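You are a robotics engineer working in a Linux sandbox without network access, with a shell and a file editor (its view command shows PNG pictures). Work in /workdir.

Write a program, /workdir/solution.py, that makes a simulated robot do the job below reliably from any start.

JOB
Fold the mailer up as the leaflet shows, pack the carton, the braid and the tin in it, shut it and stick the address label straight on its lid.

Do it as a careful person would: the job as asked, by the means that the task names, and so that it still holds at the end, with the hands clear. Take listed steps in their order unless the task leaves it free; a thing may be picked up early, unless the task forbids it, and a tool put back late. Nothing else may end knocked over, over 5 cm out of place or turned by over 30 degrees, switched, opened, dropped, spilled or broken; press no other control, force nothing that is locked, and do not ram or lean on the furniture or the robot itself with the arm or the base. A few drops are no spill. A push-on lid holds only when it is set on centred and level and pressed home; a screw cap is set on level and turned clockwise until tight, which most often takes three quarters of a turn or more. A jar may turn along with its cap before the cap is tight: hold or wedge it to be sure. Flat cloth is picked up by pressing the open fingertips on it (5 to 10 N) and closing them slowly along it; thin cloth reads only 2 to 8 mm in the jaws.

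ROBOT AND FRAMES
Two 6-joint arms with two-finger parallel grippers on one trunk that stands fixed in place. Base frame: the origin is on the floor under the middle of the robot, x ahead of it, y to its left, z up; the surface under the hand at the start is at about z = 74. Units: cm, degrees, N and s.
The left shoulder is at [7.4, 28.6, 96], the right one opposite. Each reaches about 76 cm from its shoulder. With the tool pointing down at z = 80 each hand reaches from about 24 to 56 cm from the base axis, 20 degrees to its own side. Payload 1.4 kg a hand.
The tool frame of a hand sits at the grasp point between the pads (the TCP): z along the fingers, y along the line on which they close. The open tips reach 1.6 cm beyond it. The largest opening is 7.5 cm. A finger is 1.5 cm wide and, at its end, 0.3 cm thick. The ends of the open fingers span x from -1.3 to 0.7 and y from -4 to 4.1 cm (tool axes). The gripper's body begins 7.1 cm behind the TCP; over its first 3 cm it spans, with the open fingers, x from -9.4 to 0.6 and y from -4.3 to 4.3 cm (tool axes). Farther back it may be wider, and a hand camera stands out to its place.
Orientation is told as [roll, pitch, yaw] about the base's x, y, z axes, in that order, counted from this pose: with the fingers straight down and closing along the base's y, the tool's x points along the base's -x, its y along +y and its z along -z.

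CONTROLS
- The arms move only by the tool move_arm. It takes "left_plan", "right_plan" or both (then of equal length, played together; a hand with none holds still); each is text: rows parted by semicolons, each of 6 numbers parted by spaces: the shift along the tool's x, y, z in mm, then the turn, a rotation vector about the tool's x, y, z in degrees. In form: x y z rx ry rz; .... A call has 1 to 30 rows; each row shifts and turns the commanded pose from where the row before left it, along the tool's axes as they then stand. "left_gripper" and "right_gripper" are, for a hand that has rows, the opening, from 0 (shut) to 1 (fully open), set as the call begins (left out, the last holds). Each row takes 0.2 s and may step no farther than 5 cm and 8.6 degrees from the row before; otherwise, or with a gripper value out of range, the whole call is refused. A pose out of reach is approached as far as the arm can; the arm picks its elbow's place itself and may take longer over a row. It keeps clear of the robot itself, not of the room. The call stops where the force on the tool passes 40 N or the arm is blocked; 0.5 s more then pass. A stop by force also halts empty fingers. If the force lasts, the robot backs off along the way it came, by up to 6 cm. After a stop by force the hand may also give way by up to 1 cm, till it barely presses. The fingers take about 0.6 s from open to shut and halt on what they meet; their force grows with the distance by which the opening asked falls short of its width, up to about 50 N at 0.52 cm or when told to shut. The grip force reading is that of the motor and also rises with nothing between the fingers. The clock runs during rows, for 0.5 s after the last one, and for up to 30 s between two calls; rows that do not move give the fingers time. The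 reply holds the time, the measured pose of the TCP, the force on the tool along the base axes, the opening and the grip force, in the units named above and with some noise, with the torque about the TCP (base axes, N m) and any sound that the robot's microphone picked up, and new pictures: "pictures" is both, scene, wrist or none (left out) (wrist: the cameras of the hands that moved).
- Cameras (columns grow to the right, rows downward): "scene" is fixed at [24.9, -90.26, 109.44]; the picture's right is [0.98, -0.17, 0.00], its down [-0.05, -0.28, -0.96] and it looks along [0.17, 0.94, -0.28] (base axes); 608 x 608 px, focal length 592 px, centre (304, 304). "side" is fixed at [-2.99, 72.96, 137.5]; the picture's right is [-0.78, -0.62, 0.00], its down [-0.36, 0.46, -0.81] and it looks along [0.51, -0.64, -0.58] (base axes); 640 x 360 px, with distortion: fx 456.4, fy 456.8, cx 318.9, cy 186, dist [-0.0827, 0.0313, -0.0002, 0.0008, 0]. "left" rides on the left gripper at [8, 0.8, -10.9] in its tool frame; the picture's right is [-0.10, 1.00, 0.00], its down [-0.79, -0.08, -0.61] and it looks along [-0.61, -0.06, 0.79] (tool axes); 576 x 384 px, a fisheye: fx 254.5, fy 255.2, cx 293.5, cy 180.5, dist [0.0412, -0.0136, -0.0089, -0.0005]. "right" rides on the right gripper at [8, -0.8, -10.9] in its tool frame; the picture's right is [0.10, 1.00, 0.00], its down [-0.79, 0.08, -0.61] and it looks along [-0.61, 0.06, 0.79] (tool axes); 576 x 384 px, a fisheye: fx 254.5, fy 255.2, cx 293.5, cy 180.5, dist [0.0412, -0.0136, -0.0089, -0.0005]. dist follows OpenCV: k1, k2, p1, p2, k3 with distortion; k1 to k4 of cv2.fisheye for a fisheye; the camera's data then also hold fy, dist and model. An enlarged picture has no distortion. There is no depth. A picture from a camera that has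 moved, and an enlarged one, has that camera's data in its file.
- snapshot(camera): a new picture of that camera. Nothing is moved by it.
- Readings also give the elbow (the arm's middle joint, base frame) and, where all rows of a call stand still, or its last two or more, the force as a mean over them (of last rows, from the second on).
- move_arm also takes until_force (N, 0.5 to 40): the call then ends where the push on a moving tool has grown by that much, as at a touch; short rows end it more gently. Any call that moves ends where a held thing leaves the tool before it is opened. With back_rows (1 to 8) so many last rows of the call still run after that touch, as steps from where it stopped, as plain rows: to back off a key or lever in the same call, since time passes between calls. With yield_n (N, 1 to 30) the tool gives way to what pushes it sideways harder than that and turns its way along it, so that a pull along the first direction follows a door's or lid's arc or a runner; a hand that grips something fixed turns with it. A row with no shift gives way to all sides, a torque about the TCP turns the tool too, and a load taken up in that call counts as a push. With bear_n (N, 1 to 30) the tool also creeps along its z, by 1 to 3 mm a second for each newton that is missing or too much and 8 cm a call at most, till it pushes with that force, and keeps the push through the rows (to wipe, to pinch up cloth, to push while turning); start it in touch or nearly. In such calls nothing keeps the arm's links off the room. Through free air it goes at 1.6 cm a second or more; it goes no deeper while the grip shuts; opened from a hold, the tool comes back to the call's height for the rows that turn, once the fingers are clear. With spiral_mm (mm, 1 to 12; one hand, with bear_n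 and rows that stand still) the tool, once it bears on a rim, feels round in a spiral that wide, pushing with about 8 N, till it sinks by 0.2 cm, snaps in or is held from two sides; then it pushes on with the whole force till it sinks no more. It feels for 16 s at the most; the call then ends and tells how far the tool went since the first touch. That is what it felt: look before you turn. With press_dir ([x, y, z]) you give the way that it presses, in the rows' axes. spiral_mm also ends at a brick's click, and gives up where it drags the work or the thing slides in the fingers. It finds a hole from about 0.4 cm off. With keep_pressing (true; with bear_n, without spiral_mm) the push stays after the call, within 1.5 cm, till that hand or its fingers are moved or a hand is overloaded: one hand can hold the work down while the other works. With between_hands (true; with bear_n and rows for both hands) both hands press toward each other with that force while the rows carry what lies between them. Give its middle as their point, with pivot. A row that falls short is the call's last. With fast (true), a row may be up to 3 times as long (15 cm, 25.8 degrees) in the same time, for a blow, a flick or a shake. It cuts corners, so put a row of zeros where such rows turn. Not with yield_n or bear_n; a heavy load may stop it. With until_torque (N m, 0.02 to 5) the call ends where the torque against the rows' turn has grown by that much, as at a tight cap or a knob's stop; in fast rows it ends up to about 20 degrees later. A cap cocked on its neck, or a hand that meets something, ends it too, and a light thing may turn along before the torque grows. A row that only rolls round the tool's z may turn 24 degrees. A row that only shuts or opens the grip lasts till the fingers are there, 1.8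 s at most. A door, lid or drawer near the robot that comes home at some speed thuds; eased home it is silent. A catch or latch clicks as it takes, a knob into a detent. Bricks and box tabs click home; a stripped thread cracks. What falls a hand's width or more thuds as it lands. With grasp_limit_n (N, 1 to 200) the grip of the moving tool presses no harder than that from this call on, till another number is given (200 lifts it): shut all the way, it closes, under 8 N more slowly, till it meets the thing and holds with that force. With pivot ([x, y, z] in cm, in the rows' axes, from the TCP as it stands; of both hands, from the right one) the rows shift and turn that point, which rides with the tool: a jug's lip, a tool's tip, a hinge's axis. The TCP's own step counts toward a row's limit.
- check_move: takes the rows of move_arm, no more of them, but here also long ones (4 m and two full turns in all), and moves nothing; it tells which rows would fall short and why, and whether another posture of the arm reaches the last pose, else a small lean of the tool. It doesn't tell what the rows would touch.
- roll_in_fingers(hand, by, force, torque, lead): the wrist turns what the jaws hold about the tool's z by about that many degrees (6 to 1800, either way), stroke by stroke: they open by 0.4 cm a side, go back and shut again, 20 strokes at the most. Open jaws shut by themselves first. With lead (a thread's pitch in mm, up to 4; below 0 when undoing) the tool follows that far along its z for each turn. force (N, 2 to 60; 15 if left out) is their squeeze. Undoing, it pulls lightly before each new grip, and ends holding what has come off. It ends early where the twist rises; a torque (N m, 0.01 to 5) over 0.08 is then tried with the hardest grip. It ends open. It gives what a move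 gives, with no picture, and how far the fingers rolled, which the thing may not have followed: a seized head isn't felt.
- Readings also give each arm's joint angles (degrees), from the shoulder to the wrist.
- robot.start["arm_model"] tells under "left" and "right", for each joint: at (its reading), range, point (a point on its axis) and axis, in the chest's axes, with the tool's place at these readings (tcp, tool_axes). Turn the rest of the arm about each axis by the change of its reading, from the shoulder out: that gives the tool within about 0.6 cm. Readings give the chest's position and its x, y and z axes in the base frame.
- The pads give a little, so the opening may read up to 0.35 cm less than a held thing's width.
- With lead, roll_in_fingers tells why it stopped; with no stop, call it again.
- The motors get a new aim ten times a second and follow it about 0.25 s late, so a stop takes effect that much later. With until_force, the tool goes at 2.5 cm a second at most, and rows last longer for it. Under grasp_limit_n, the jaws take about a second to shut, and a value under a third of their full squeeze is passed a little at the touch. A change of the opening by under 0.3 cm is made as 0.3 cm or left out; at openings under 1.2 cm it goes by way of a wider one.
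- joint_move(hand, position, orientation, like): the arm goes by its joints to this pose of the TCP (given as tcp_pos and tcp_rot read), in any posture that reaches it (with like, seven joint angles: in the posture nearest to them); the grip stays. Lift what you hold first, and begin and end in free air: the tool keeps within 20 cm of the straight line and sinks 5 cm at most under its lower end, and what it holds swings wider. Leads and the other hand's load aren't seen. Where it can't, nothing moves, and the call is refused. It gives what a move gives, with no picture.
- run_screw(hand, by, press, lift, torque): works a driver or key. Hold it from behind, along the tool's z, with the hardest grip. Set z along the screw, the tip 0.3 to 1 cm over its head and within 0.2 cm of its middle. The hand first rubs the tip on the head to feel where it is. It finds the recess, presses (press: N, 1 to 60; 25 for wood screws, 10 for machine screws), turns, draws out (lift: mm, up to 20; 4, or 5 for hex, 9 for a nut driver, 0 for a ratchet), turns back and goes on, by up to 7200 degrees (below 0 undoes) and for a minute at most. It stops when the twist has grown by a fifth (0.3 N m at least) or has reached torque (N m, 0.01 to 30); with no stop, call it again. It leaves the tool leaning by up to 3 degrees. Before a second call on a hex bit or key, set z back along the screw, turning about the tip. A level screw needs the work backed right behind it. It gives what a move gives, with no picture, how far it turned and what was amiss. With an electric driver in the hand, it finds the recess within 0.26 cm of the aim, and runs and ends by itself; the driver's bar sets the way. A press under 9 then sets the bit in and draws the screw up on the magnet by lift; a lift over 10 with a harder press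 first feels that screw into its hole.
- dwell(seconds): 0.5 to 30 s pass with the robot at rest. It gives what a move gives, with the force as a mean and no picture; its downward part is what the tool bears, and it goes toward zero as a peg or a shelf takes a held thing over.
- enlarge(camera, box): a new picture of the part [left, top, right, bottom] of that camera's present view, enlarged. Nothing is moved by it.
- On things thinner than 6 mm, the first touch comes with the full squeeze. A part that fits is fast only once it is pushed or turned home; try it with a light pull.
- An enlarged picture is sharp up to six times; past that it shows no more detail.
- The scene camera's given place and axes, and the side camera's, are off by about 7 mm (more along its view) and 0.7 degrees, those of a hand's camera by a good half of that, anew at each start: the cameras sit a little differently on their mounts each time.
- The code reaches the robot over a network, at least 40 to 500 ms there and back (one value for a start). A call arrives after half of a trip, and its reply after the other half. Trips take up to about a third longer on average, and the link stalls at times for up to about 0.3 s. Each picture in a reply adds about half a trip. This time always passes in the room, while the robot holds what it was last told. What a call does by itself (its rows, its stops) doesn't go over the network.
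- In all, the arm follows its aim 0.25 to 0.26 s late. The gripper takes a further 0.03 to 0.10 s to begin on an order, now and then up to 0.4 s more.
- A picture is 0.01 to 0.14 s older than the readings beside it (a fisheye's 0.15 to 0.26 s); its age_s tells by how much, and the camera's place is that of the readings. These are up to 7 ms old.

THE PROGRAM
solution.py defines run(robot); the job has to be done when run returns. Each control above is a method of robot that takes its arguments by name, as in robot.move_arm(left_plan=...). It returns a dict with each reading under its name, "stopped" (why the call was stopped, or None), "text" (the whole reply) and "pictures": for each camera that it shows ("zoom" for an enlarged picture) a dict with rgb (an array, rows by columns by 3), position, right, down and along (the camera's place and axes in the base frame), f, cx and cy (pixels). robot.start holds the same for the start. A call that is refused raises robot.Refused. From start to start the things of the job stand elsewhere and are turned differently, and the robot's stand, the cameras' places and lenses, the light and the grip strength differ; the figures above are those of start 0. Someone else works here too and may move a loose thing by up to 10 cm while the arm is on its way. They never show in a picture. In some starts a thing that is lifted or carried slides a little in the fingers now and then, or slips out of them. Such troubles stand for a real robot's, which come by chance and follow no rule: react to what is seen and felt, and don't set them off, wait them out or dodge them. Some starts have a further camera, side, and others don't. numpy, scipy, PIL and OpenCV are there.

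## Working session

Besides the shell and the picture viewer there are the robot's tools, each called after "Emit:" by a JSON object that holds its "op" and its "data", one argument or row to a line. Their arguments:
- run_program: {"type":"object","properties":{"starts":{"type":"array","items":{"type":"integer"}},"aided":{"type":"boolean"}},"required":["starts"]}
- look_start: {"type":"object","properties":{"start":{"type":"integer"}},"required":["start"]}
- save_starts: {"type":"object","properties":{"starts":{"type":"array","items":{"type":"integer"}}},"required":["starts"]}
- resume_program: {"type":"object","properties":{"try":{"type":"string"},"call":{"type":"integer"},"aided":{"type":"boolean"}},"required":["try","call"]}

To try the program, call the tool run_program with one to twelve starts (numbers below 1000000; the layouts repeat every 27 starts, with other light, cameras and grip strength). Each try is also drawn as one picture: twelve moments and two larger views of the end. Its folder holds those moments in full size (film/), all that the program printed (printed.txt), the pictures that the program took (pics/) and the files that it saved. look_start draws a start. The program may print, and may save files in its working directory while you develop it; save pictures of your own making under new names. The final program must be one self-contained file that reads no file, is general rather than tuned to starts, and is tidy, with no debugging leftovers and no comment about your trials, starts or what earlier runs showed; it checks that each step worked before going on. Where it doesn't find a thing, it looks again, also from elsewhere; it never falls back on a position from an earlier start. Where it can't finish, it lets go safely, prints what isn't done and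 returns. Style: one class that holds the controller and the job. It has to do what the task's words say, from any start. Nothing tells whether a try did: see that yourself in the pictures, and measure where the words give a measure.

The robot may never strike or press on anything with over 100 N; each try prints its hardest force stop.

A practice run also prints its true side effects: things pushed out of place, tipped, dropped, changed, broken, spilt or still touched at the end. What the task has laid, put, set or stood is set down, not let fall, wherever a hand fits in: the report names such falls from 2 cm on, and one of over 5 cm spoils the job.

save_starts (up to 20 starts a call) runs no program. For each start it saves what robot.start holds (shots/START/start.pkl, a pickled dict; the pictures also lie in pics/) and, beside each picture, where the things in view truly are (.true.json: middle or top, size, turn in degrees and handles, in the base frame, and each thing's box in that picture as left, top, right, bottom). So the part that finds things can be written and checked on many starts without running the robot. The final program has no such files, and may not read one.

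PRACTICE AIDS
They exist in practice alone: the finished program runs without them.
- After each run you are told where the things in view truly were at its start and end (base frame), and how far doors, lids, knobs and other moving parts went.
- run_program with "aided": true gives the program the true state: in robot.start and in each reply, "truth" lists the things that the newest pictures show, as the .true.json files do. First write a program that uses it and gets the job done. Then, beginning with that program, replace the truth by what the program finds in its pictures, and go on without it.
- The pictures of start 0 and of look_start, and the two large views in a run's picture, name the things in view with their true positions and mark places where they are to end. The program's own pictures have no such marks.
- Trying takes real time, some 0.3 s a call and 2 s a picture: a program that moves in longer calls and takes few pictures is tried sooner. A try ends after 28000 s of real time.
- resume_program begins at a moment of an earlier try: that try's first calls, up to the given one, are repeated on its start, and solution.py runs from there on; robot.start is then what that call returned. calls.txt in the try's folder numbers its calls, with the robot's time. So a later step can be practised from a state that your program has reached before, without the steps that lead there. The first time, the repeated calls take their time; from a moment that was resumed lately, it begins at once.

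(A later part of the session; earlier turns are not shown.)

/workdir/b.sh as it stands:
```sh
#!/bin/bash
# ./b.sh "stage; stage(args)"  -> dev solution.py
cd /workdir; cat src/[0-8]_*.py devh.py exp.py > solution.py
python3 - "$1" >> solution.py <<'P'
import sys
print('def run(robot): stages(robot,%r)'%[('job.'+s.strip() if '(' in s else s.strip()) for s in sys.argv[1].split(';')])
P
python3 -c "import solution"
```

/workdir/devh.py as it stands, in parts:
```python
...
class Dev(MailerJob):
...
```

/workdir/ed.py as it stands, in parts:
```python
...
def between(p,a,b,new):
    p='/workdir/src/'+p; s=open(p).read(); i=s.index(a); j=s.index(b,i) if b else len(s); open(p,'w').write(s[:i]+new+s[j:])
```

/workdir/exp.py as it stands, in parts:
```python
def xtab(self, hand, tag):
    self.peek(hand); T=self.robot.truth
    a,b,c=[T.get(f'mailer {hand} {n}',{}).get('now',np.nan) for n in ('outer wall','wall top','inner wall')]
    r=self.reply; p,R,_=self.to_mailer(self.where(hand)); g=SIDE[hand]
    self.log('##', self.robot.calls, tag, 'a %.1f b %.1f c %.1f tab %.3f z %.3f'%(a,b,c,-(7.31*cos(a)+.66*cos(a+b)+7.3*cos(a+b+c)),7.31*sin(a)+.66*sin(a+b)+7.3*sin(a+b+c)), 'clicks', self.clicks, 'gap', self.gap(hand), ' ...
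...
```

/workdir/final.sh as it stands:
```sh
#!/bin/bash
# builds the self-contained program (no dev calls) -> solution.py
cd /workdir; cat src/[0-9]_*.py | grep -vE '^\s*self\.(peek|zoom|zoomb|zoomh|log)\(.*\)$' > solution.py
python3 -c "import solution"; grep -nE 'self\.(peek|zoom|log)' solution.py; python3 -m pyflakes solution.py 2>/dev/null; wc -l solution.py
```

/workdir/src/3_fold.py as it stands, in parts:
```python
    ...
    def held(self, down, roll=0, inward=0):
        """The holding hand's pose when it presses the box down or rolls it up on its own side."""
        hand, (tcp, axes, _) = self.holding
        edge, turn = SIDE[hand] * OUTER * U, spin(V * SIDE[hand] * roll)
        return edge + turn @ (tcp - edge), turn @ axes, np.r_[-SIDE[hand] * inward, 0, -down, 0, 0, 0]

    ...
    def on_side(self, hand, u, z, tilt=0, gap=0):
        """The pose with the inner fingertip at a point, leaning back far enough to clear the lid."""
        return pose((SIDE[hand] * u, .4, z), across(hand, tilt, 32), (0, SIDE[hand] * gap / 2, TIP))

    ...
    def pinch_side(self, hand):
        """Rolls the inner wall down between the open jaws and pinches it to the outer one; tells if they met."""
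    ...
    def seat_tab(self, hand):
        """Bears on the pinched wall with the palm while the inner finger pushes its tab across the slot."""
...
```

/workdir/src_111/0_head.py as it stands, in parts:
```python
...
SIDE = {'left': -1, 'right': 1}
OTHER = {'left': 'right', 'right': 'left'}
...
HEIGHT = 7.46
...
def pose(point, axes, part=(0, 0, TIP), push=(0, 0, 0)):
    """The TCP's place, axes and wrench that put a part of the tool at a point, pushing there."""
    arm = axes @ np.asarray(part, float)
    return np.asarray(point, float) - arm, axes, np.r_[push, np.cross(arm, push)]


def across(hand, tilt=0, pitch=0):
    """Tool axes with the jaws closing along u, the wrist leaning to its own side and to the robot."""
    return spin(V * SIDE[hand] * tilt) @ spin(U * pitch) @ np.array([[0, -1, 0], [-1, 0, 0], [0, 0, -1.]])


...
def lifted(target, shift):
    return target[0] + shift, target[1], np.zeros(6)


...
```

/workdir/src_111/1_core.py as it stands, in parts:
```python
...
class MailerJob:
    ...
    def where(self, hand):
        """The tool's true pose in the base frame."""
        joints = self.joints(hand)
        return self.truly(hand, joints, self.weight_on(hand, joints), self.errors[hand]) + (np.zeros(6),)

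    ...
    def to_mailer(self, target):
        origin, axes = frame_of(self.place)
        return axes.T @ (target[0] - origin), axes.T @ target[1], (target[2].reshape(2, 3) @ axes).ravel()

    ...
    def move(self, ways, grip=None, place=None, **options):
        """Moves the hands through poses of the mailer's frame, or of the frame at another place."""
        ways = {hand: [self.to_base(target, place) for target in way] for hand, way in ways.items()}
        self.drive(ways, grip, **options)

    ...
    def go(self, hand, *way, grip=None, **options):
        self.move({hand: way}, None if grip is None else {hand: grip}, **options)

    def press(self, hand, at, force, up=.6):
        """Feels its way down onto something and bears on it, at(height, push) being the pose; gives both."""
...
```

Emit:
{"op": "resume_program", "data": {
  "try": "116_start1045",
  "call": 171,
  "aided": true
}}

```text
start 1045: the program ran to its end; ended at 328 s after 49 calls; force stops 0; side effects: parcel left back ear is still touched; parcel right side is still touched; parcel right inner is still touched; parcel right roll is still touched; picture: runs/119_start1045/film.png
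truly, at the start (base frame, cm): mailer middle [41.7, -7.9, 74.1], turned -116.0 degrees; carton middle [38.6, -39.0, 75.2], turned -116.0 degrees; mailer inside top [42.1, -8.0, 74.3], turned -116.0 degrees; braid middle [45.7, -43.0, 75.2], turned -123.0 degrees; tin middle [53.0, -47.0, 75.2], turned -111.0 degrees; address label middle [48.8, 35.8, 81.5], turned -124.0 degrees; mailer front wall middle [33.9, -4.0, 74.1], turned to 0.0 degrees (shut 90.0, open 0.0); mailer right inner wall middle [32.5, -26.6, 74.1], turned to 0.0 degrees (shut 90.0, open 0.0); mailer left front ear middle [38.9, 6.1, 74.1], turned to -0.0 degrees (shut 90.0, open 0.0); mailer right wall top middle [34.3, -23.1, 74.1], turned to 0.0 degrees (shut 90.0, open 0.0); order tray middle [45.7, -43.0, 74.6], turned -119.0 degrees; mailer right outer wall middle [36.0, -19.5, 74.1], turned to -0.0 degrees (shut 90.0, open 0.0); mailer right front ear middle [29.0, -14.2, 74.1], turned to -0.0 degrees (shut 90.0, open 0.0); mailer left outer wall middle [47.5, 3.8, 74.1], turned to -0.0 degrees (shut 90.0, open 0.0); mailer right back ear middle [44.5, -21.8, 74.1], turned to 0.0 degrees (shut 90.0, open 0.0); mailer left wall top middle [49.2, 7.4, 74.1], turned to 0.0 degrees (shut 90.0, open 0.0)
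truly, at the end (base frame, cm): mailer middle [40.3, 1.3, 74.1], turned -87.0 degrees; carton middle [38.6, -39.0, 75.2], turned -116.0 degrees; braid middle [45.8, -43.0, 75.2], turned -123.0 degrees; tin middle [53.0, -47.0, 75.2], turned -111.0 degrees; address label middle [48.8, 35.8, 81.5], turned -124.0 degrees; mailer right outer wall middle [40.8, -8.1, 77.8], turned to 89.7 degrees (shut 90.0, open 0.0); mailer right inner wall middle [40.7, -7.2, 78.1], turned to 105.5 degrees (shut 90.0, open 0.0); mailer left back ear middle [42.6, 10.4, 77.6], turned to 90.3 degrees (shut 90.0, open 0.0); mailer right front ear middle [37.7, -7.9, 77.8], turned to 89.5 degrees (shut 90.0, open 0.0); mailer right wall top middle [40.8, -7.8, 81.6], turned to 70.3 degrees (shut 90.0, open 0.0); mailer left front ear middle [36.7, 9.9, 77.8], turned to 93.0 degrees (shut 90.0, open 0.0); mailer left outer wall middle [39.5, 14.2, 74.2], turned to 0.5 degrees (shut 90.0, open 0.0); mailer left lid wing middle [44.7, 12.4, 86.3], turned to 0.2 degrees (shut 90.0, open 0.0); mailer left wall top middle [39.3, 18.2, 74.2], turned to 0.1 degrees (shut 90.0, open 0.0); mailer back wall middle [45.3, 1.5, 77.8], turned to 91.1 degrees (shut 90.0, open 0.0); mailer right lid wing middle [46.0, -9.3, 86.3], turned to -1.4 degrees (shut 90.0, open 0.0)
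truly, parts that move: mailer front wall turns from 90 (shut) to 0 (open) degrees: 0 at the start, 0 to 86.8 on the way, 86.8 at the end; mailer right inner wall turns from 90 (shut) to 0 (open) degrees: 0 at the start, 0 to 111 on the way, 105.5 at the end; mailer left front ear turns from 90 (shut) to 0 (open) degrees: -0 at the start, -0 to 93 on the way, 93 at the end; mailer right wall top turns from 90 (shut) to 0 (open) degrees: 0 at the start, 0 to 70.9 on the way, 70.3 at the end; mailer right outer wall turns from 90 (shut) to 0 (open) degrees: -0 at the start, -0 to 90.4 on the way, 89.7 at the end; mailer right front ear turns from 90 (shut) to 0 (open) degrees: -0 at the start, -0 to 93.2 on the way, 89.5 at the end; mailer left outer wall turns from 90 (shut) to 0 (open) degrees: -0 at the start, -0 to 0.6 on the way, 0.5 at the end; mailer right back ear turns from 90 (shut) to 0 (open) degrees: 0 at the start, 0 to 0 on the way, 0 at the end
```

Emit:
{"op": "resume_program", "data": {
  "try": "104_start1038",
  "call": 150,
  "aided": true
}}

```text
start 1038: the program ran to its end; ended at 308 s after 22 calls; force stops 0; side effects: parcel left back ear is still touched; parcel right roll is still touched; picture: runs/120_start1038/film.png
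truly, at the start (base frame, cm): mailer middle [34.4, -2.3, 74.1], turned -75.0 degrees; carton middle [28.1, -40.4, 75.2], turned -91.0 degrees; mailer inside top [34.8, -2.2, 74.3], turned -75.0 degrees; braid middle [36.3, -41.0, 75.2], turned -98.0 degrees; tin middle [44.6, -41.6, 75.2], turned -86.0 degrees; address label middle [37.8, 32.8, 81.5], turned -59.0 degrees; mailer front wall middle [26.0, -4.7, 74.1], turned to -0.0 degrees (shut 90.0, open 0.0); mailer left front ear middle [23.1, 6.2, 74.1], turned to -0.0 degrees (shut 90.0, open 0.0); mailer left outer wall middle [31.0, 10.2, 74.1], turned to -0.0 degrees (shut 90.0, open 0.0); mailer left wall top middle [29.9, 14.0, 74.1], turned to 0.0 degrees (shut 90.0, open 0.0); mailer back wall middle [42.9, 0.0, 74.1], turned to -0.0 degrees (shut 90.0, open 0.0); mailer right front ear middle [29.0, -15.5, 74.1], turned to -0.0 degrees (shut 90.0, open 0.0); mailer left back ear middle [39.8, 10.8, 74.1], turned to 0.0 degrees (shut 90.0, open 0.0); mailer right outer wall middle [37.8, -14.9, 74.1], turned to -0.0 degrees (shut 90.0, open 0.0); mailer left inner wall middle [28.9, 17.8, 74.1], turned to 0.0 degrees (shut 90.0, open 0.0); mailer right back ear middle [45.7, -10.9, 74.1], turned to 0.0 degrees (shut 90.0, open 0.0)
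truly, at the end (base frame, cm): mailer middle [40.1, 0.3, 74.1], turned -88.0 degrees; carton middle [28.1, -40.4, 75.2], turned -91.0 degrees; mailer inside top [40.5, 0.3, 74.3], turned -88.0 degrees; braid middle [36.3, -41.0, 75.2], turned -98.0 degrees; tin middle [44.6, -41.6, 75.2], turned -86.0 degrees; address label middle [37.8, 32.8, 81.5], turned -59.0 degrees; mailer right outer wall middle [40.4, -9.0, 77.8], turned to 89.6 degrees (shut 90.0, open 0.0); mailer right inner wall middle [40.4, -8.3, 78.0], turned to 96.5 degrees (shut 90.0, open 0.0); mailer left back ear middle [42.7, 9.3, 77.6], turned to 91.7 degrees (shut 90.0, open 0.0); mailer right back ear middle [43.2, -8.6, 77.6], turned to 89.5 degrees (shut 90.0, open 0.0); mailer right front ear middle [37.4, -8.8, 77.7], turned to 89.4 degrees (shut 90.0, open 0.0); mailer right wall top middle [40.4, -8.7, 81.5], turned to 82.8 degrees (shut 90.0, open 0.0); mailer left front ear middle [36.9, 9.0, 77.7], turned to 96.0 degrees (shut 90.0, open 0.0); mailer left outer wall middle [39.8, 13.3, 74.2], turned to 0.4 degrees (shut 90.0, open 0.0); mailer left lid wing middle [44.8, 11.3, 86.3], turned to 0.1 degrees (shut 90.0, open 0.0); mailer back wall middle [45.2, 0.4, 77.8], turned to 91.0 degrees (shut 90.0, open 0.0)
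truly, parts that move: mailer front wall turns from 90 (shut) to 0 (open) degrees: -0 at the start, -0 to 148.4 on the way, 86.8 at the end; mailer left front ear turns from 90 (shut) to 0 (open) degrees: -0 at the start, -33.3 to 172 on the way, 96 at the end; mailer left outer wall turns from 90 (shut) to 0 (open) degrees: -0 at the start, -0 to 7.4 on the way, 0.4 at the end; mailer left wall top turns from 90 (shut) to 0 (open) degrees: 0 at the start, 0 to 0 on the way, 0 at the end; mailer back wall turns from 90 (shut) to 0 (open) degrees: -0 at the start, -0 to 91.1 on the way, 91 at the end; mailer right front ear turns from 90 (shut) to 0 (open) degrees: -0 at the start, -33.3 to 172 on the way, 89.4 at the end; mailer left back ear turns from 90 (shut) to 0 (open) degrees: 0 at the start, 0 to 172 on the way, 91.7 at the end; mailer right outer wall turns from 90 (shut) to 0 (open) degrees: -0 at the start, -0 to 90.4 on the way, 89.6 at the end
```

```bash
cd /workdir && ./final.sh; for R in $(ls runs | tail -2); do echo $R; grep '##\|ERR' runs/$R/log.txt; done
```

```text
1902 solution.py
119_start1045
## 179 pinch a 90.0 b 69.1 c 110.9 tab 0.617 z 0.245 clicks 0 gap 0.86 F [1. 2. 3.] tip u 9.12 z 1.61 palm u 8.97
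## 181 open a 89.8 b 68.5 c 107.9 tab 1.072 z 0.270 clicks 0 gap 1.46 F [-4.  2. -2.] tip u 9.28 z 2.41 palm u 9.08
## 185 palm -3 a 89.7 b 70.4 c 105.4 tab 1.155 z 0.257 clicks 0 gap 1.46 F [-1. -4. 19.] tip u 9.42 z 2.26 palm u 9.23
## 188 re a 90.0 b 69.4 c 110.6 tab 0.618 z 0.242 clicks 0 gap 0.89 F [ 3. -6. 23.] tip u 9.51 z 2.25 palm u 9.31
## 190 open a 89.6 b 70.9 c 104.1 tab 1.258 z 0.263 clicks 0 gap 1.5 F [ 1. -3. 16.] tip u 9.34 z 2.29 palm u 9.15
## 194 palm -3 a 89.8 b 70.1 c 107.4 tab 0.938 z 0.245 clicks 0 gap 1.46 F [-1. -2. 18.] tip u 9.51 z 2.32 palm u 9.30
## 197 re a 90.0 b 69.1 c 110.9 tab 0.617 z 0.245 clicks 0 gap 0.88 F [ 4. -5. 21.] tip u 9.43 z 2.30 palm u 9.20
## 199 open a 89.7 b 70.4 c 105.1 tab 1.193 z 0.260 clicks 0 gap 1.42 F [-3. -1. 18.] tip u 9.31 z 2.35 palm u 9.11
## 204 palm -3 a 89.7 b 70.7 c 105.5 tab 1.105 z 0.250 clicks 0 gap 1.42 F [-2. -2. 18.] tip u 9.34 z 2.36 palm u 9.14
## 207 re a 90.0 b 69.0 c 111.0 tab 0.616 z 0.247 clicks 0 gap 0.86 F [ 3. -2. 21.] tip u 9.44 z 2.32 palm u 9.23
## 209 open a 89.7 b 70.7 c 104.3 tab 1.258 z 0.263 clicks 0 gap 1.46 F [-0. -3. 15.] tip u 9.30 z 2.36 palm u 9.11
## 214 palm -5 a 89.8 b 69.7 c 107.4 tab 0.987 z 0.252 clicks 0 gap 1.46 F [ 0. -2. 21.] tip u 9.45 z 2.35 palm u 8.95
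## 217 re a 90.1 b 69.0 c 111.0 tab 0.617 z 0.245 clicks 0 gap 0.95 F [ 4. -5. 20.] tip u 9.37 z 2.34 palm u 8.93
## 219 open a 89.7 b 70.3 c 105.5 tab 1.155 z 0.258 clicks 0 gap 1.46 F [-2.  2. 17.] tip u 9.29 z 2.37 palm u 8.83
120_start1038
## 159 pinch a 90.0 b 70.2 c 109.8 tab 0.621 z 0.234 clicks 0 gap 0.86 F [ 3. -4.  5.] tip u 8.83 z 1.66 palm u 8.77
## 161 open a 89.9 b 69.3 c 109.5 tab 0.770 z 0.246 clicks 0 gap 1.48 F [-4.  2. -2.] tip u 9.21 z 2.29 palm u 8.99
## 166 palm -3 a 89.9 b 70.1 c 108.6 tab 0.786 z 0.238 clicks 0 gap 1.48 F [-2. -0. 17.] tip u 9.22 z 2.12 palm u 9.04
## 169 re a 90.3 b 71.3 c 108.7 tab 0.626 z 0.218 clicks 0 gap 0.9 F [ 3. -3. 17.] tip u 9.10 z 2.11 palm u 8.92
## 171 open a 89.6 b 82.6 c 96.8 tab 0.730 z 0.101 clicks 1 gap 1.48 F [-2. -1.  9.] tip u 9.08 z 2.03 palm u 8.95
```

```bash
cd /workdir && export OMP_NUM_THREADS=1 OPENBLAS_NUM_THREADS=1 && cat >> exp.py <<'P'
def xpush(self, hand, tilt=-3, out=5, wide=1.8, forces=(18,24,28)):
    g=SIDE[hand]
    def palm(up, down=0, v=-4.4):
        return pose((g * u, v, HEIGHT + .35 + up), across(hand, tilt, 41), (.6, 0, -7.1), g*out*U-down * Z)
    self.move({hand: [self.on_side(hand, 5.4, 8.9, 20, 5.4)], OTHER[hand]: [self.held(12, 0, 2)]}, step=1)
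    self.pinch_side(hand); self.xtab(hand,'pinch')
    wall=g * self.to_mailer(self.where(hand))[0][0]; u=wall+.3+.13*tilt
    self.go(hand, self.on_side(hand, wall, 1.6), self.on_side(hand, wall, 1.6), palm(1), grip=wide, step=1); self.xtab(hand,'open')
    for force in forces:
        up, push = self.press(hand, palm, force); self.xtab(hand,'palm %d'%force)
        if self.clicks: break
        self.go(hand, palm(up, push), grip=0, hold=6, grasp_limit_n=30); self.xtab(hand,'re')
        self.go(hand, palm(up+.1, push), grip=wide, hold=2); self.xtab(hand,'open')
        if self.clicks: break
Dev.xpush=xpush
P
./b.sh "$(sed 's/; lock_side.*//' stages1.txt); xpush('right')"
```

```text
(no output)
```

Emit:
{"op": "resume_program", "data": {
  "try": "116_start1045",
  "call": 171,
  "aided": true
}}

```text
start 1045: the program ran to its end; ended at 312 s after 32 calls; force stops 0; side effects: parcel left back ear is still touched; parcel right roll is still touched; picture: runs/121_start1045/film.png
truly, at the start (base frame, cm): mailer middle [41.7, -7.9, 74.1], turned -116.0 degrees; carton middle [38.6, -39.0, 75.2], turned -116.0 degrees; mailer inside top [42.1, -8.0, 74.3], turned -116.0 degrees; braid middle [45.7, -43.0, 75.2], turned -123.0 degrees; tin middle [53.0, -47.0, 75.2], turned -111.0 degrees; address label middle [48.8, 35.8, 81.5], turned -124.0 degrees; mailer front wall middle [33.9, -4.0, 74.1], turned to 0.0 degrees (shut 90.0, open 0.0); mailer right inner wall middle [32.5, -26.6, 74.1], turned to 0.0 degrees (shut 90.0, open 0.0); mailer left front ear middle [38.9, 6.1, 74.1], turned to -0.0 degrees (shut 90.0, open 0.0); mailer right wall top middle [34.3, -23.1, 74.1], turned to 0.0 degrees (shut 90.0, open 0.0); order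 tray middle [45.7, -43.0, 74.6], turned -119.0 degrees; mailer right outer wall middle [36.0, -19.5, 74.1], turned to -0.0 degrees (shut 90.0, open 0.0); mailer right front ear middle [29.0, -14.2, 74.1], turned to -0.0 degrees (shut 90.0, open 0.0); mailer left outer wall middle [47.5, 3.8, 74.1], turned to -0.0 degrees (shut 90.0, open 0.0); mailer right back ear middle [44.5, -21.8, 74.1], turned to 0.0 degrees (shut 90.0, open 0.0); mailer left wall top middle [49.2, 7.4, 74.1], turned to 0.0 degrees (shut 90.0, open 0.0)
truly, at the end (base frame, cm): mailer middle [40.2, 1.1, 74.1], turned -87.0 degrees; carton middle [38.6, -39.0, 75.2], turned -116.0 degrees; braid middle [45.8, -43.0, 75.2], turned -123.0 degrees; tin middle [53.0, -47.0, 75.2], turned -111.0 degrees; address label middle [48.8, 35.8, 81.5], turned -124.0 degrees; mailer right inner wall middle [40.7, -7.5, 77.9], turned to 86.9 degrees (shut 90.0, open 0.0); mailer right outer wall middle [40.8, -8.3, 77.8], turned to 89.6 degrees (shut 90.0, open 0.0); mailer left back ear middle [42.5, 10.2, 77.6], turned to 89.8 degrees (shut 90.0, open 0.0); mailer right front ear middle [37.7, -8.1, 77.8], turned to 89.4 degrees (shut 90.0, open 0.0); mailer right wall top middle [40.8, -7.9, 81.4], turned to 92.5 degrees (shut 90.0, open 0.0); mailer left front ear middle [36.7, 9.8, 77.8], turned to 93.0 degrees (shut 90.0, open 0.0); mailer left outer wall middle [39.5, 14.1, 74.2], turned to 0.5 degrees (shut 90.0, open 0.0); mailer left lid wing middle [44.6, 12.2, 86.3], turned to 0.2 degrees (shut 90.0, open 0.0); mailer left wall top middle [39.3, 18.0, 74.2], turned to 0.1 degrees (shut 90.0, open 0.0); mailer back wall middle [45.3, 1.4, 77.8], turned to 91.0 degrees (shut 90.0, open 0.0);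 mailer right lid wing middle [46.0, -9.5, 86.3], turned to -1.4 degrees (shut 90.0, open 0.0)
truly, parts that move: mailer front wall turns from 90 (shut) to 0 (open) degrees: 0 at the start, 0 to 86.8 on the way, 86.8 at the end; mailer right inner wall turns from 90 (shut) to 0 (open) degrees: 0 at the start, 0 to 111 on the way, 86.9 at the end; mailer left front ear turns from 90 (shut) to 0 (open) degrees: -0 at the start, -0 to 93 on the way, 93 at the end; mailer right wall top turns from 90 (shut) to 0 (open) degrees: 0 at the start, 0 to 92.5 on the way, 92.5 at the end; mailer right outer wall turns from 90 (shut) to 0 (open) degrees: -0 at the start, -0 to 90.4 on the way, 89.6 at the end; mailer right front ear turns from 90 (shut) to 0 (open) degrees: -0 at the start, -0 to 93.2 on the way, 89.4 at the end; mailer left outer wall turns from 90 (shut) to 0 (open) degrees: -0 at the start, -0 to 0.6 on the way, 0.5 at the end; mailer right back ear turns from 90 (shut) to 0 (open) degrees: 0 at the start, 0 to 0 on the way, 0 at the end
```

Emit:
{"op": "resume_program", "data": {
  "try": "104_start1038",
  "call": 150,
  "aided": true
}}

```text
start 1038: the program ran to its end; ended at 306 s after 19 calls; force stops 0; side effects: parcel left back ear is still touched; parcel right roll is still touched; picture: runs/122_start1038/film.png
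truly, at the start (base frame, cm): mailer middle [34.4, -2.3, 74.1], turned -75.0 degrees; carton middle [28.1, -40.4, 75.2], turned -91.0 degrees; mailer inside top [34.8, -2.2, 74.3], turned -75.0 degrees; braid middle [36.3, -41.0, 75.2], turned -98.0 degrees; tin middle [44.6, -41.6, 75.2], turned -86.0 degrees; address label middle [37.8, 32.8, 81.5], turned -59.0 degrees; mailer front wall middle [26.0, -4.7, 74.1], turned to -0.0 degrees (shut 90.0, open 0.0); mailer left front ear middle [23.1, 6.2, 74.1], turned to -0.0 degrees (shut 90.0, open 0.0); mailer left outer wall middle [31.0, 10.2, 74.1], turned to -0.0 degrees (shut 90.0, open 0.0); mailer left wall top middle [29.9, 14.0, 74.1], turned to 0.0 degrees (shut 90.0, open 0.0); mailer back wall middle [42.9, 0.0, 74.1], turned to -0.0 degrees (shut 90.0, open 0.0); mailer right front ear middle [29.0, -15.5, 74.1], turned to -0.0 degrees (shut 90.0, open 0.0); mailer left back ear middle [39.8, 10.8, 74.1], turned to 0.0 degrees (shut 90.0, open 0.0); mailer right outer wall middle [37.8, -14.9, 74.1], turned to -0.0 degrees (shut 90.0, open 0.0); mailer left inner wall middle [28.9, 17.8, 74.1], turned to 0.0 degrees (shut 90.0, open 0.0); mailer right back ear middle [45.7, -10.9, 74.1], turned to 0.0 degrees (shut 90.0, open 0.0)
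truly, at the end (base frame, cm): mailer middle [40.1, 0.3, 74.1], turned -89.0 degrees; carton middle [28.1, -40.4, 75.2], turned -91.0 degrees; braid middle [36.3, -41.0, 75.2], turned -98.0 degrees; tin middle [44.6, -41.6, 75.2], turned -86.0 degrees; address label middle [37.8, 32.8, 81.5], turned -59.0 degrees; mailer right outer wall middle [40.3, -9.1, 77.8], turned to 89.6 degrees (shut 90.0, open 0.0); mailer right inner wall middle [40.3, -8.4, 78.0], turned to 95.0 degrees (shut 90.0, open 0.0); mailer left back ear middle [42.7, 9.3, 77.6], turned to 91.7 degrees (shut 90.0, open 0.0); mailer right front ear middle [37.3, -8.8, 77.7], turned to 89.4 degrees (shut 90.0, open 0.0); mailer right wall top middle [40.3, -8.7, 81.5], turned to 84.4 degrees (shut 90.0, open 0.0); mailer left front ear middle [36.9, 9.0, 77.7], turned to 96.0 degrees (shut 90.0, open 0.0); mailer left outer wall middle [39.8, 13.3, 74.2], turned to 0.4 degrees (shut 90.0, open 0.0); mailer left lid wing middle [44.8, 11.3, 86.3], turned to 0.1 degrees (shut 90.0, open 0.0); mailer back wall middle [45.2, 0.4, 77.8], turned to 91.0 degrees (shut 90.0, open 0.0); mailer left wall top middle [39.7, 17.3, 74.2], turned to 0.0 degrees (shut 90.0, open 0.0); mailer front wall middle [34.8, 0.2, 77.8], turned to 87.6 degrees (shut 90.0, open 0.0)
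truly, parts that move: mailer front wall turns from 90 (shut) to 0 (open) degrees: -0 at the start, -0 to 87.6 on the way, 87.6 at the end; mailer left front ear turns from 90 (shut) to 0 (open) degrees: -0 at the start, -0 to 96 on the way, 96 at the end; mailer left outer wall turns from 90 (shut) to 0 (open) degrees: -0 at the start, -0 to 0.5 on the way, 0.4 at the end; mailer left wall top turns from 90 (shut) to 0 (open) degrees: 0 at the start, 0 to 0 on the way, 0 at the end; mailer back wall turns from 90 (shut) to 0 (open) degrees: -0 at the start, -0 to 91 on the way, 91 at the end; mailer right front ear turns from 90 (shut) to 0 (open) degrees: -0 at the start, -0 to 96.4 on the way, 89.4 at the end; mailer left back ear turns from 90 (shut) to 0 (open) degrees: 0 at the start, 0 to 92.1 on the way, 91.7 at the end; mailer right outer wall turns from 90 (shut) to 0 (open) degrees: -0 at the start, -0 to 90.4 on the way, 89.6 at the end
```

```bash
cd /workdir && ./final.sh; for R in $(ls runs | tail -2); do echo $R; grep '##\|ERR' runs/$R/log.txt; done
```

```text
1902 solution.py
121_start1045
## 179 pinch a 90.0 b 69.1 c 111.0 tab 0.604 z 0.245 clicks 0 gap 0.86 F [-0.  4.  3.] tip u 9.10 z 1.62 palm u 8.99
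## 181 open a 89.7 b 68.8 c 106.8 tab 1.174 z 0.276 clicks 0 gap 1.75 F [-5.  1.  3.] tip u 9.47 z 2.36 palm u 9.11
## 184 palm 18 a 89.6 b 71.1 c 104.6 tab 1.170 z 0.253 clicks 0 gap 1.73 F [-5. -3. 19.] tip u 9.64 z 2.23 palm u 9.27
## 186 re a 90.0 b 69.1 c 111.0 tab 0.604 z 0.245 clicks 0 gap 0.92 F [ 0. -3. 19.] tip u 9.71 z 2.24 palm u 9.34
## 188 open a 89.5 b 72.1 c 101.0 tab 1.503 z 0.279 clicks 0 gap 1.79 F [-4.  0. 13.] tip u 9.45 z 2.24 palm u 9.15
## 191 palm 24 a 89.5 b 72.9 c 100.5 tab 1.468 z 0.265 clicks 0 gap 1.8 F [-3. -4. 25.] tip u 9.73 z 1.91 palm u 9.37
## 193 re a 90.3 b 70.2 c 109.8 tab 0.622 z 0.230 clicks 0 gap 0.92 F [ 1. -3. 25.] tip u 9.83 z 1.87 palm u 9.46
## 195 open a 89.8 b 70.3 c 108.5 tab 0.773 z 0.237 clicks 0 gap 1.79 F [-4. -3. 23.] tip u 9.72 z 2.01 palm u 9.35
## 198 palm 28 a 89.8 b 70.4 c 108.2 tab 0.799 z 0.236 clicks 0 gap 1.79 F [-6. -2. 25.] tip u 9.96 z 1.79 palm u 9.54
## 200 re a 90.3 b 75.6 c 104.6 tab 0.615 z 0.171 clicks 0 gap 0.9 F [ 1. -3. 24.] tip u 10.13 z 1.70 palm u 9.66
## 202 open a 89.6 b 92.5 c 86.9 tab 0.736 z -0.013 clicks 1 gap 1.76 F [-5. -1. 23.] tip u 9.81 z 1.82 palm u 9.40
122_start1038
## 159 pinch a 90.0 b 70.0 c 110.1 tab 0.607 z 0.236 clicks 0 gap 0.86 F [-1.  1.  6.] tip u 8.87 z 1.73 palm u 8.81
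## 161 open a 89.9 b 69.3 c 109.6 tab 0.757 z 0.246 clicks 0 gap 1.8 F [-5.  1.  2.] tip u 9.46 z 2.21 palm u 9.14
## 164 palm 18 a 89.9 b 69.4 c 109.5 tab 0.758 z 0.245 clicks 0 gap 1.76 F [-3. -3. 21.] tip u 9.56 z 2.01 palm u 9.22
## 166 re a 90.3 b 82.7 c 97.7 tab 0.604 z 0.091 clicks 1 gap 0.94 F [-2. -1. 14.] tip u 9.33 z 1.86 palm u 9.10
## 168 open a 89.6 b 84.3 c 95.1 tab 0.733 z 0.081 clicks 1 gap 1.76 F [-4.  1. 10.] tip u 9.29 z 1.89 palm u 9.02
```

```bash
cd /workdir && export OMP_NUM_THREADS=1 OPENBLAS_NUM_THREADS=1 && ./b.sh "$(sed 's/; lock_side.*//' stages1.txt); xpush('right', -4, 8, 2.0, (24,27,27))"
```

```text
(no output)
```

Emit:
{"op": "resume_program", "data": {
  "try": "116_start1045",
  "call": 171,
  "aided": true
}}

```text
start 1045: the program ran to its end; ended at 305 s after 25 calls; force stops 0; side effects: parcel left back ear is still touched; parcel right roll is still touched; picture: runs/123_start1045/film.png
truly, at the start (base frame, cm): mailer middle [41.7, -7.9, 74.1], turned -116.0 degrees; carton middle [38.6, -39.0, 75.2], turned -116.0 degrees; mailer inside top [42.1, -8.0, 74.3], turned -116.0 degrees; braid middle [45.7, -43.0, 75.2], turned -123.0 degrees; tin middle [53.0, -47.0, 75.2], turned -111.0 degrees; address label middle [48.8, 35.8, 81.5], turned -124.0 degrees; mailer front wall middle [33.9, -4.0, 74.1], turned to 0.0 degrees (shut 90.0, open 0.0); mailer right inner wall middle [32.5, -26.6, 74.1], turned to 0.0 degrees (shut 90.0, open 0.0); mailer left front ear middle [38.9, 6.1, 74.1], turned to -0.0 degrees (shut 90.0, open 0.0); mailer right wall top middle [34.3, -23.1, 74.1], turned to 0.0 degrees (shut 90.0, open 0.0); order tray middle [45.7, -43.0, 74.6], turned -119.0 degrees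; mailer right outer wall middle [36.0, -19.5, 74.1], turned to -0.0 degrees (shut 90.0, open 0.0); mailer right front ear middle [29.0, -14.2, 74.1], turned to -0.0 degrees (shut 90.0, open 0.0); mailer left outer wall middle [47.5, 3.8, 74.1], turned to -0.0 degrees (shut 90.0, open 0.0); mailer right back ear middle [44.5, -21.8, 74.1], turned to 0.0 degrees (shut 90.0, open 0.0); mailer left wall top middle [49.2, 7.4, 74.1], turned to 0.0 degrees (shut 90.0, open 0.0)
truly, at the end (base frame, cm): mailer middle [40.3, 1.0, 74.1], turned -87.0 degrees; carton middle [38.6, -39.0, 75.2], turned -116.0 degrees; braid middle [45.8, -43.0, 75.2], turned -123.0 degrees; tin middle [53.0, -47.0, 75.2], turned -111.0 degrees; address label middle [48.8, 35.8, 81.5], turned -124.0 degrees; mailer right inner wall middle [40.8, -7.6, 77.8], turned to 85.7 degrees (shut 90.0, open 0.0); mailer right outer wall middle [40.8, -8.3, 77.8], turned to 89.6 degrees (shut 90.0, open 0.0); mailer left back ear middle [42.5, 10.2, 77.6], turned to 89.4 degrees (shut 90.0, open 0.0); mailer right front ear middle [37.8, -8.1, 77.8], turned to 89.4 degrees (shut 90.0, open 0.0); mailer right wall top middle [40.8, -8.0, 81.4], turned to 93.7 degrees (shut 90.0, open 0.0); mailer left front ear middle [36.7, 9.7, 77.8], turned to 93.0 degrees (shut 90.0, open 0.0); mailer left outer wall middle [39.5, 14.0, 74.2], turned to 0.4 degrees (shut 90.0, open 0.0); mailer left lid wing middle [44.6, 12.2, 86.3], turned to 0.2 degrees (shut 90.0, open 0.0); mailer left wall top middle [39.2, 18.0, 74.2], turned to 0.1 degrees (shut 90.0, open 0.0); mailer back wall middle [45.3, 1.3, 77.8], turned to 91.1 degrees (shut 90.0, open 0.0); mailer right lid wing middle [46.0, -9.5, 86.3], turned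 to -1.4 degrees (shut 90.0, open 0.0)
truly, parts that move: mailer front wall turns from 90 (shut) to 0 (open) degrees: 0 at the start, 0 to 86.8 on the way, 86.8 at the end; mailer right inner wall turns from 90 (shut) to 0 (open) degrees: 0 at the start, 0 to 111.1 on the way, 85.7 at the end; mailer left front ear turns from 90 (shut) to 0 (open) degrees: -0 at the start, -0 to 93 on the way, 93 at the end; mailer right wall top turns from 90 (shut) to 0 (open) degrees: 0 at the start, 0 to 93.7 on the way, 93.7 at the end; mailer right outer wall turns from 90 (shut) to 0 (open) degrees: -0 at the start, -0 to 90.4 on the way, 89.6 at the end; mailer right front ear turns from 90 (shut) to 0 (open) degrees: -0 at the start, -0 to 93.2 on the way, 89.4 at the end; mailer left outer wall turns from 90 (shut) to 0 (open) degrees: -0 at the start, -0 to 0.6 on the way, 0.4 at the end; mailer right back ear turns from 90 (shut) to 0 (open) degrees: 0 at the start, 0 to 0 on the way, 0 at the end
```

```bash
cd /workdir && ./final.sh; for R in $(ls runs | tail -1); do echo $R; grep '##\|ERR' runs/$R/log.txt; done
```

```text
1902 solution.py
123_start1045
## 179 pinch a 90.0 b 68.9 c 111.1 tab 0.616 z 0.248 clicks 0 gap 0.86 F [ 1. -1.  2.] tip u 9.11 z 1.60 palm u 8.96
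## 181 open a 89.9 b 68.7 c 109.0 tab 0.907 z 0.257 clicks 0 gap 1.94 F [-6. -0.  6.] tip u 9.77 z 2.35 palm u 9.21
## 184 palm 24 a 89.8 b 70.1 c 107.5 tab 0.925 z 0.244 clicks 0 gap 1.92 F [-6. -5. 26.] tip u 10.23 z 1.92 palm u 9.61
## 186 re a 90.0 b 69.4 c 110.6 tab 0.618 z 0.242 clicks 0 gap 0.94 F [ 0. -5. 25.] tip u 10.01 z 1.84 palm u 9.49
## 188 open a 89.3 b 73.5 c 97.7 tab 1.746 z 0.305 clicks 0 gap 1.99 F [-6. -2. 19.] tip u 9.69 z 2.02 palm u 9.28
## 191 palm 27 a 89.5 b 73.0 c 100.2 tab 1.493 z 0.267 clicks 0 gap 2.0 F [-6. -1. 24.] tip u 10.04 z 1.78 palm u 9.48
## 193 re a 90.3 b 72.5 c 107.7 tab 0.605 z 0.205 clicks 0 gap 0.96 F [-0. -3. 28.] tip u 10.22 z 1.61 palm u 9.66
## 195 open a 89.6 b 93.7 c 85.7 tab 0.735 z -0.027 clicks 1 gap 1.9 F [-6. -0. 22.] tip u 10.00 z 1.86 palm u 9.43
```

```bash
cd /workdir && export OMP_NUM_THREADS=1 OPENBLAS_NUM_THREADS=1 && python3 - <<'P'
from ed import *
between('3_fold.py', "    def seat_tab", "    def press_side", '''    def seat_tab(self, hand):
        """Bears on the pinched wall with the palm while the inner fingertip pushes its tab across the slot."""
        g, clicks = SIDE[hand], self.clicks
        wall = g * self.to_mailer(self.where(hand))[0][0]

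        def palm(up, down=0):
            return pose((g * (wall - .2), -4.4, HEIGHT + .35 + up), across(hand, -4, 41), (.6, 0, -7.1),
                        6 * g * U - down * Z)

        self.go(hand, self.on_side(hand, wall, 1.6), self.on_side(hand, wall, 1.6), palm(1), grip=2, step=1)
        for force, limit in ((21, 30), (25, 30), (27, 36), (27, 44)):
            if self.clicks == clicks:
                up, push = self.press(hand, palm, force)
            if self.clicks == clicks:
                self.go(hand, palm(up, push), grip=0, hold=6, grasp_limit_n=limit)
                self.go(hand, palm(up + .1, push), grip=2, hold=2)
        self.go(hand, lifted(palm(1), 0), step=1)

''')
P
grep -n -A4 "^def lifted" src/0_head.py; : > exp.py; awk 'length>120' src/*.py; ./b.sh "$(cat stages1.txt)"
```

```text
170:def lifted(target, shift):
171-    return target[0] + shift, target[1], np.zeros(6)
172-
173-
174-def raised_to(target, height):
```

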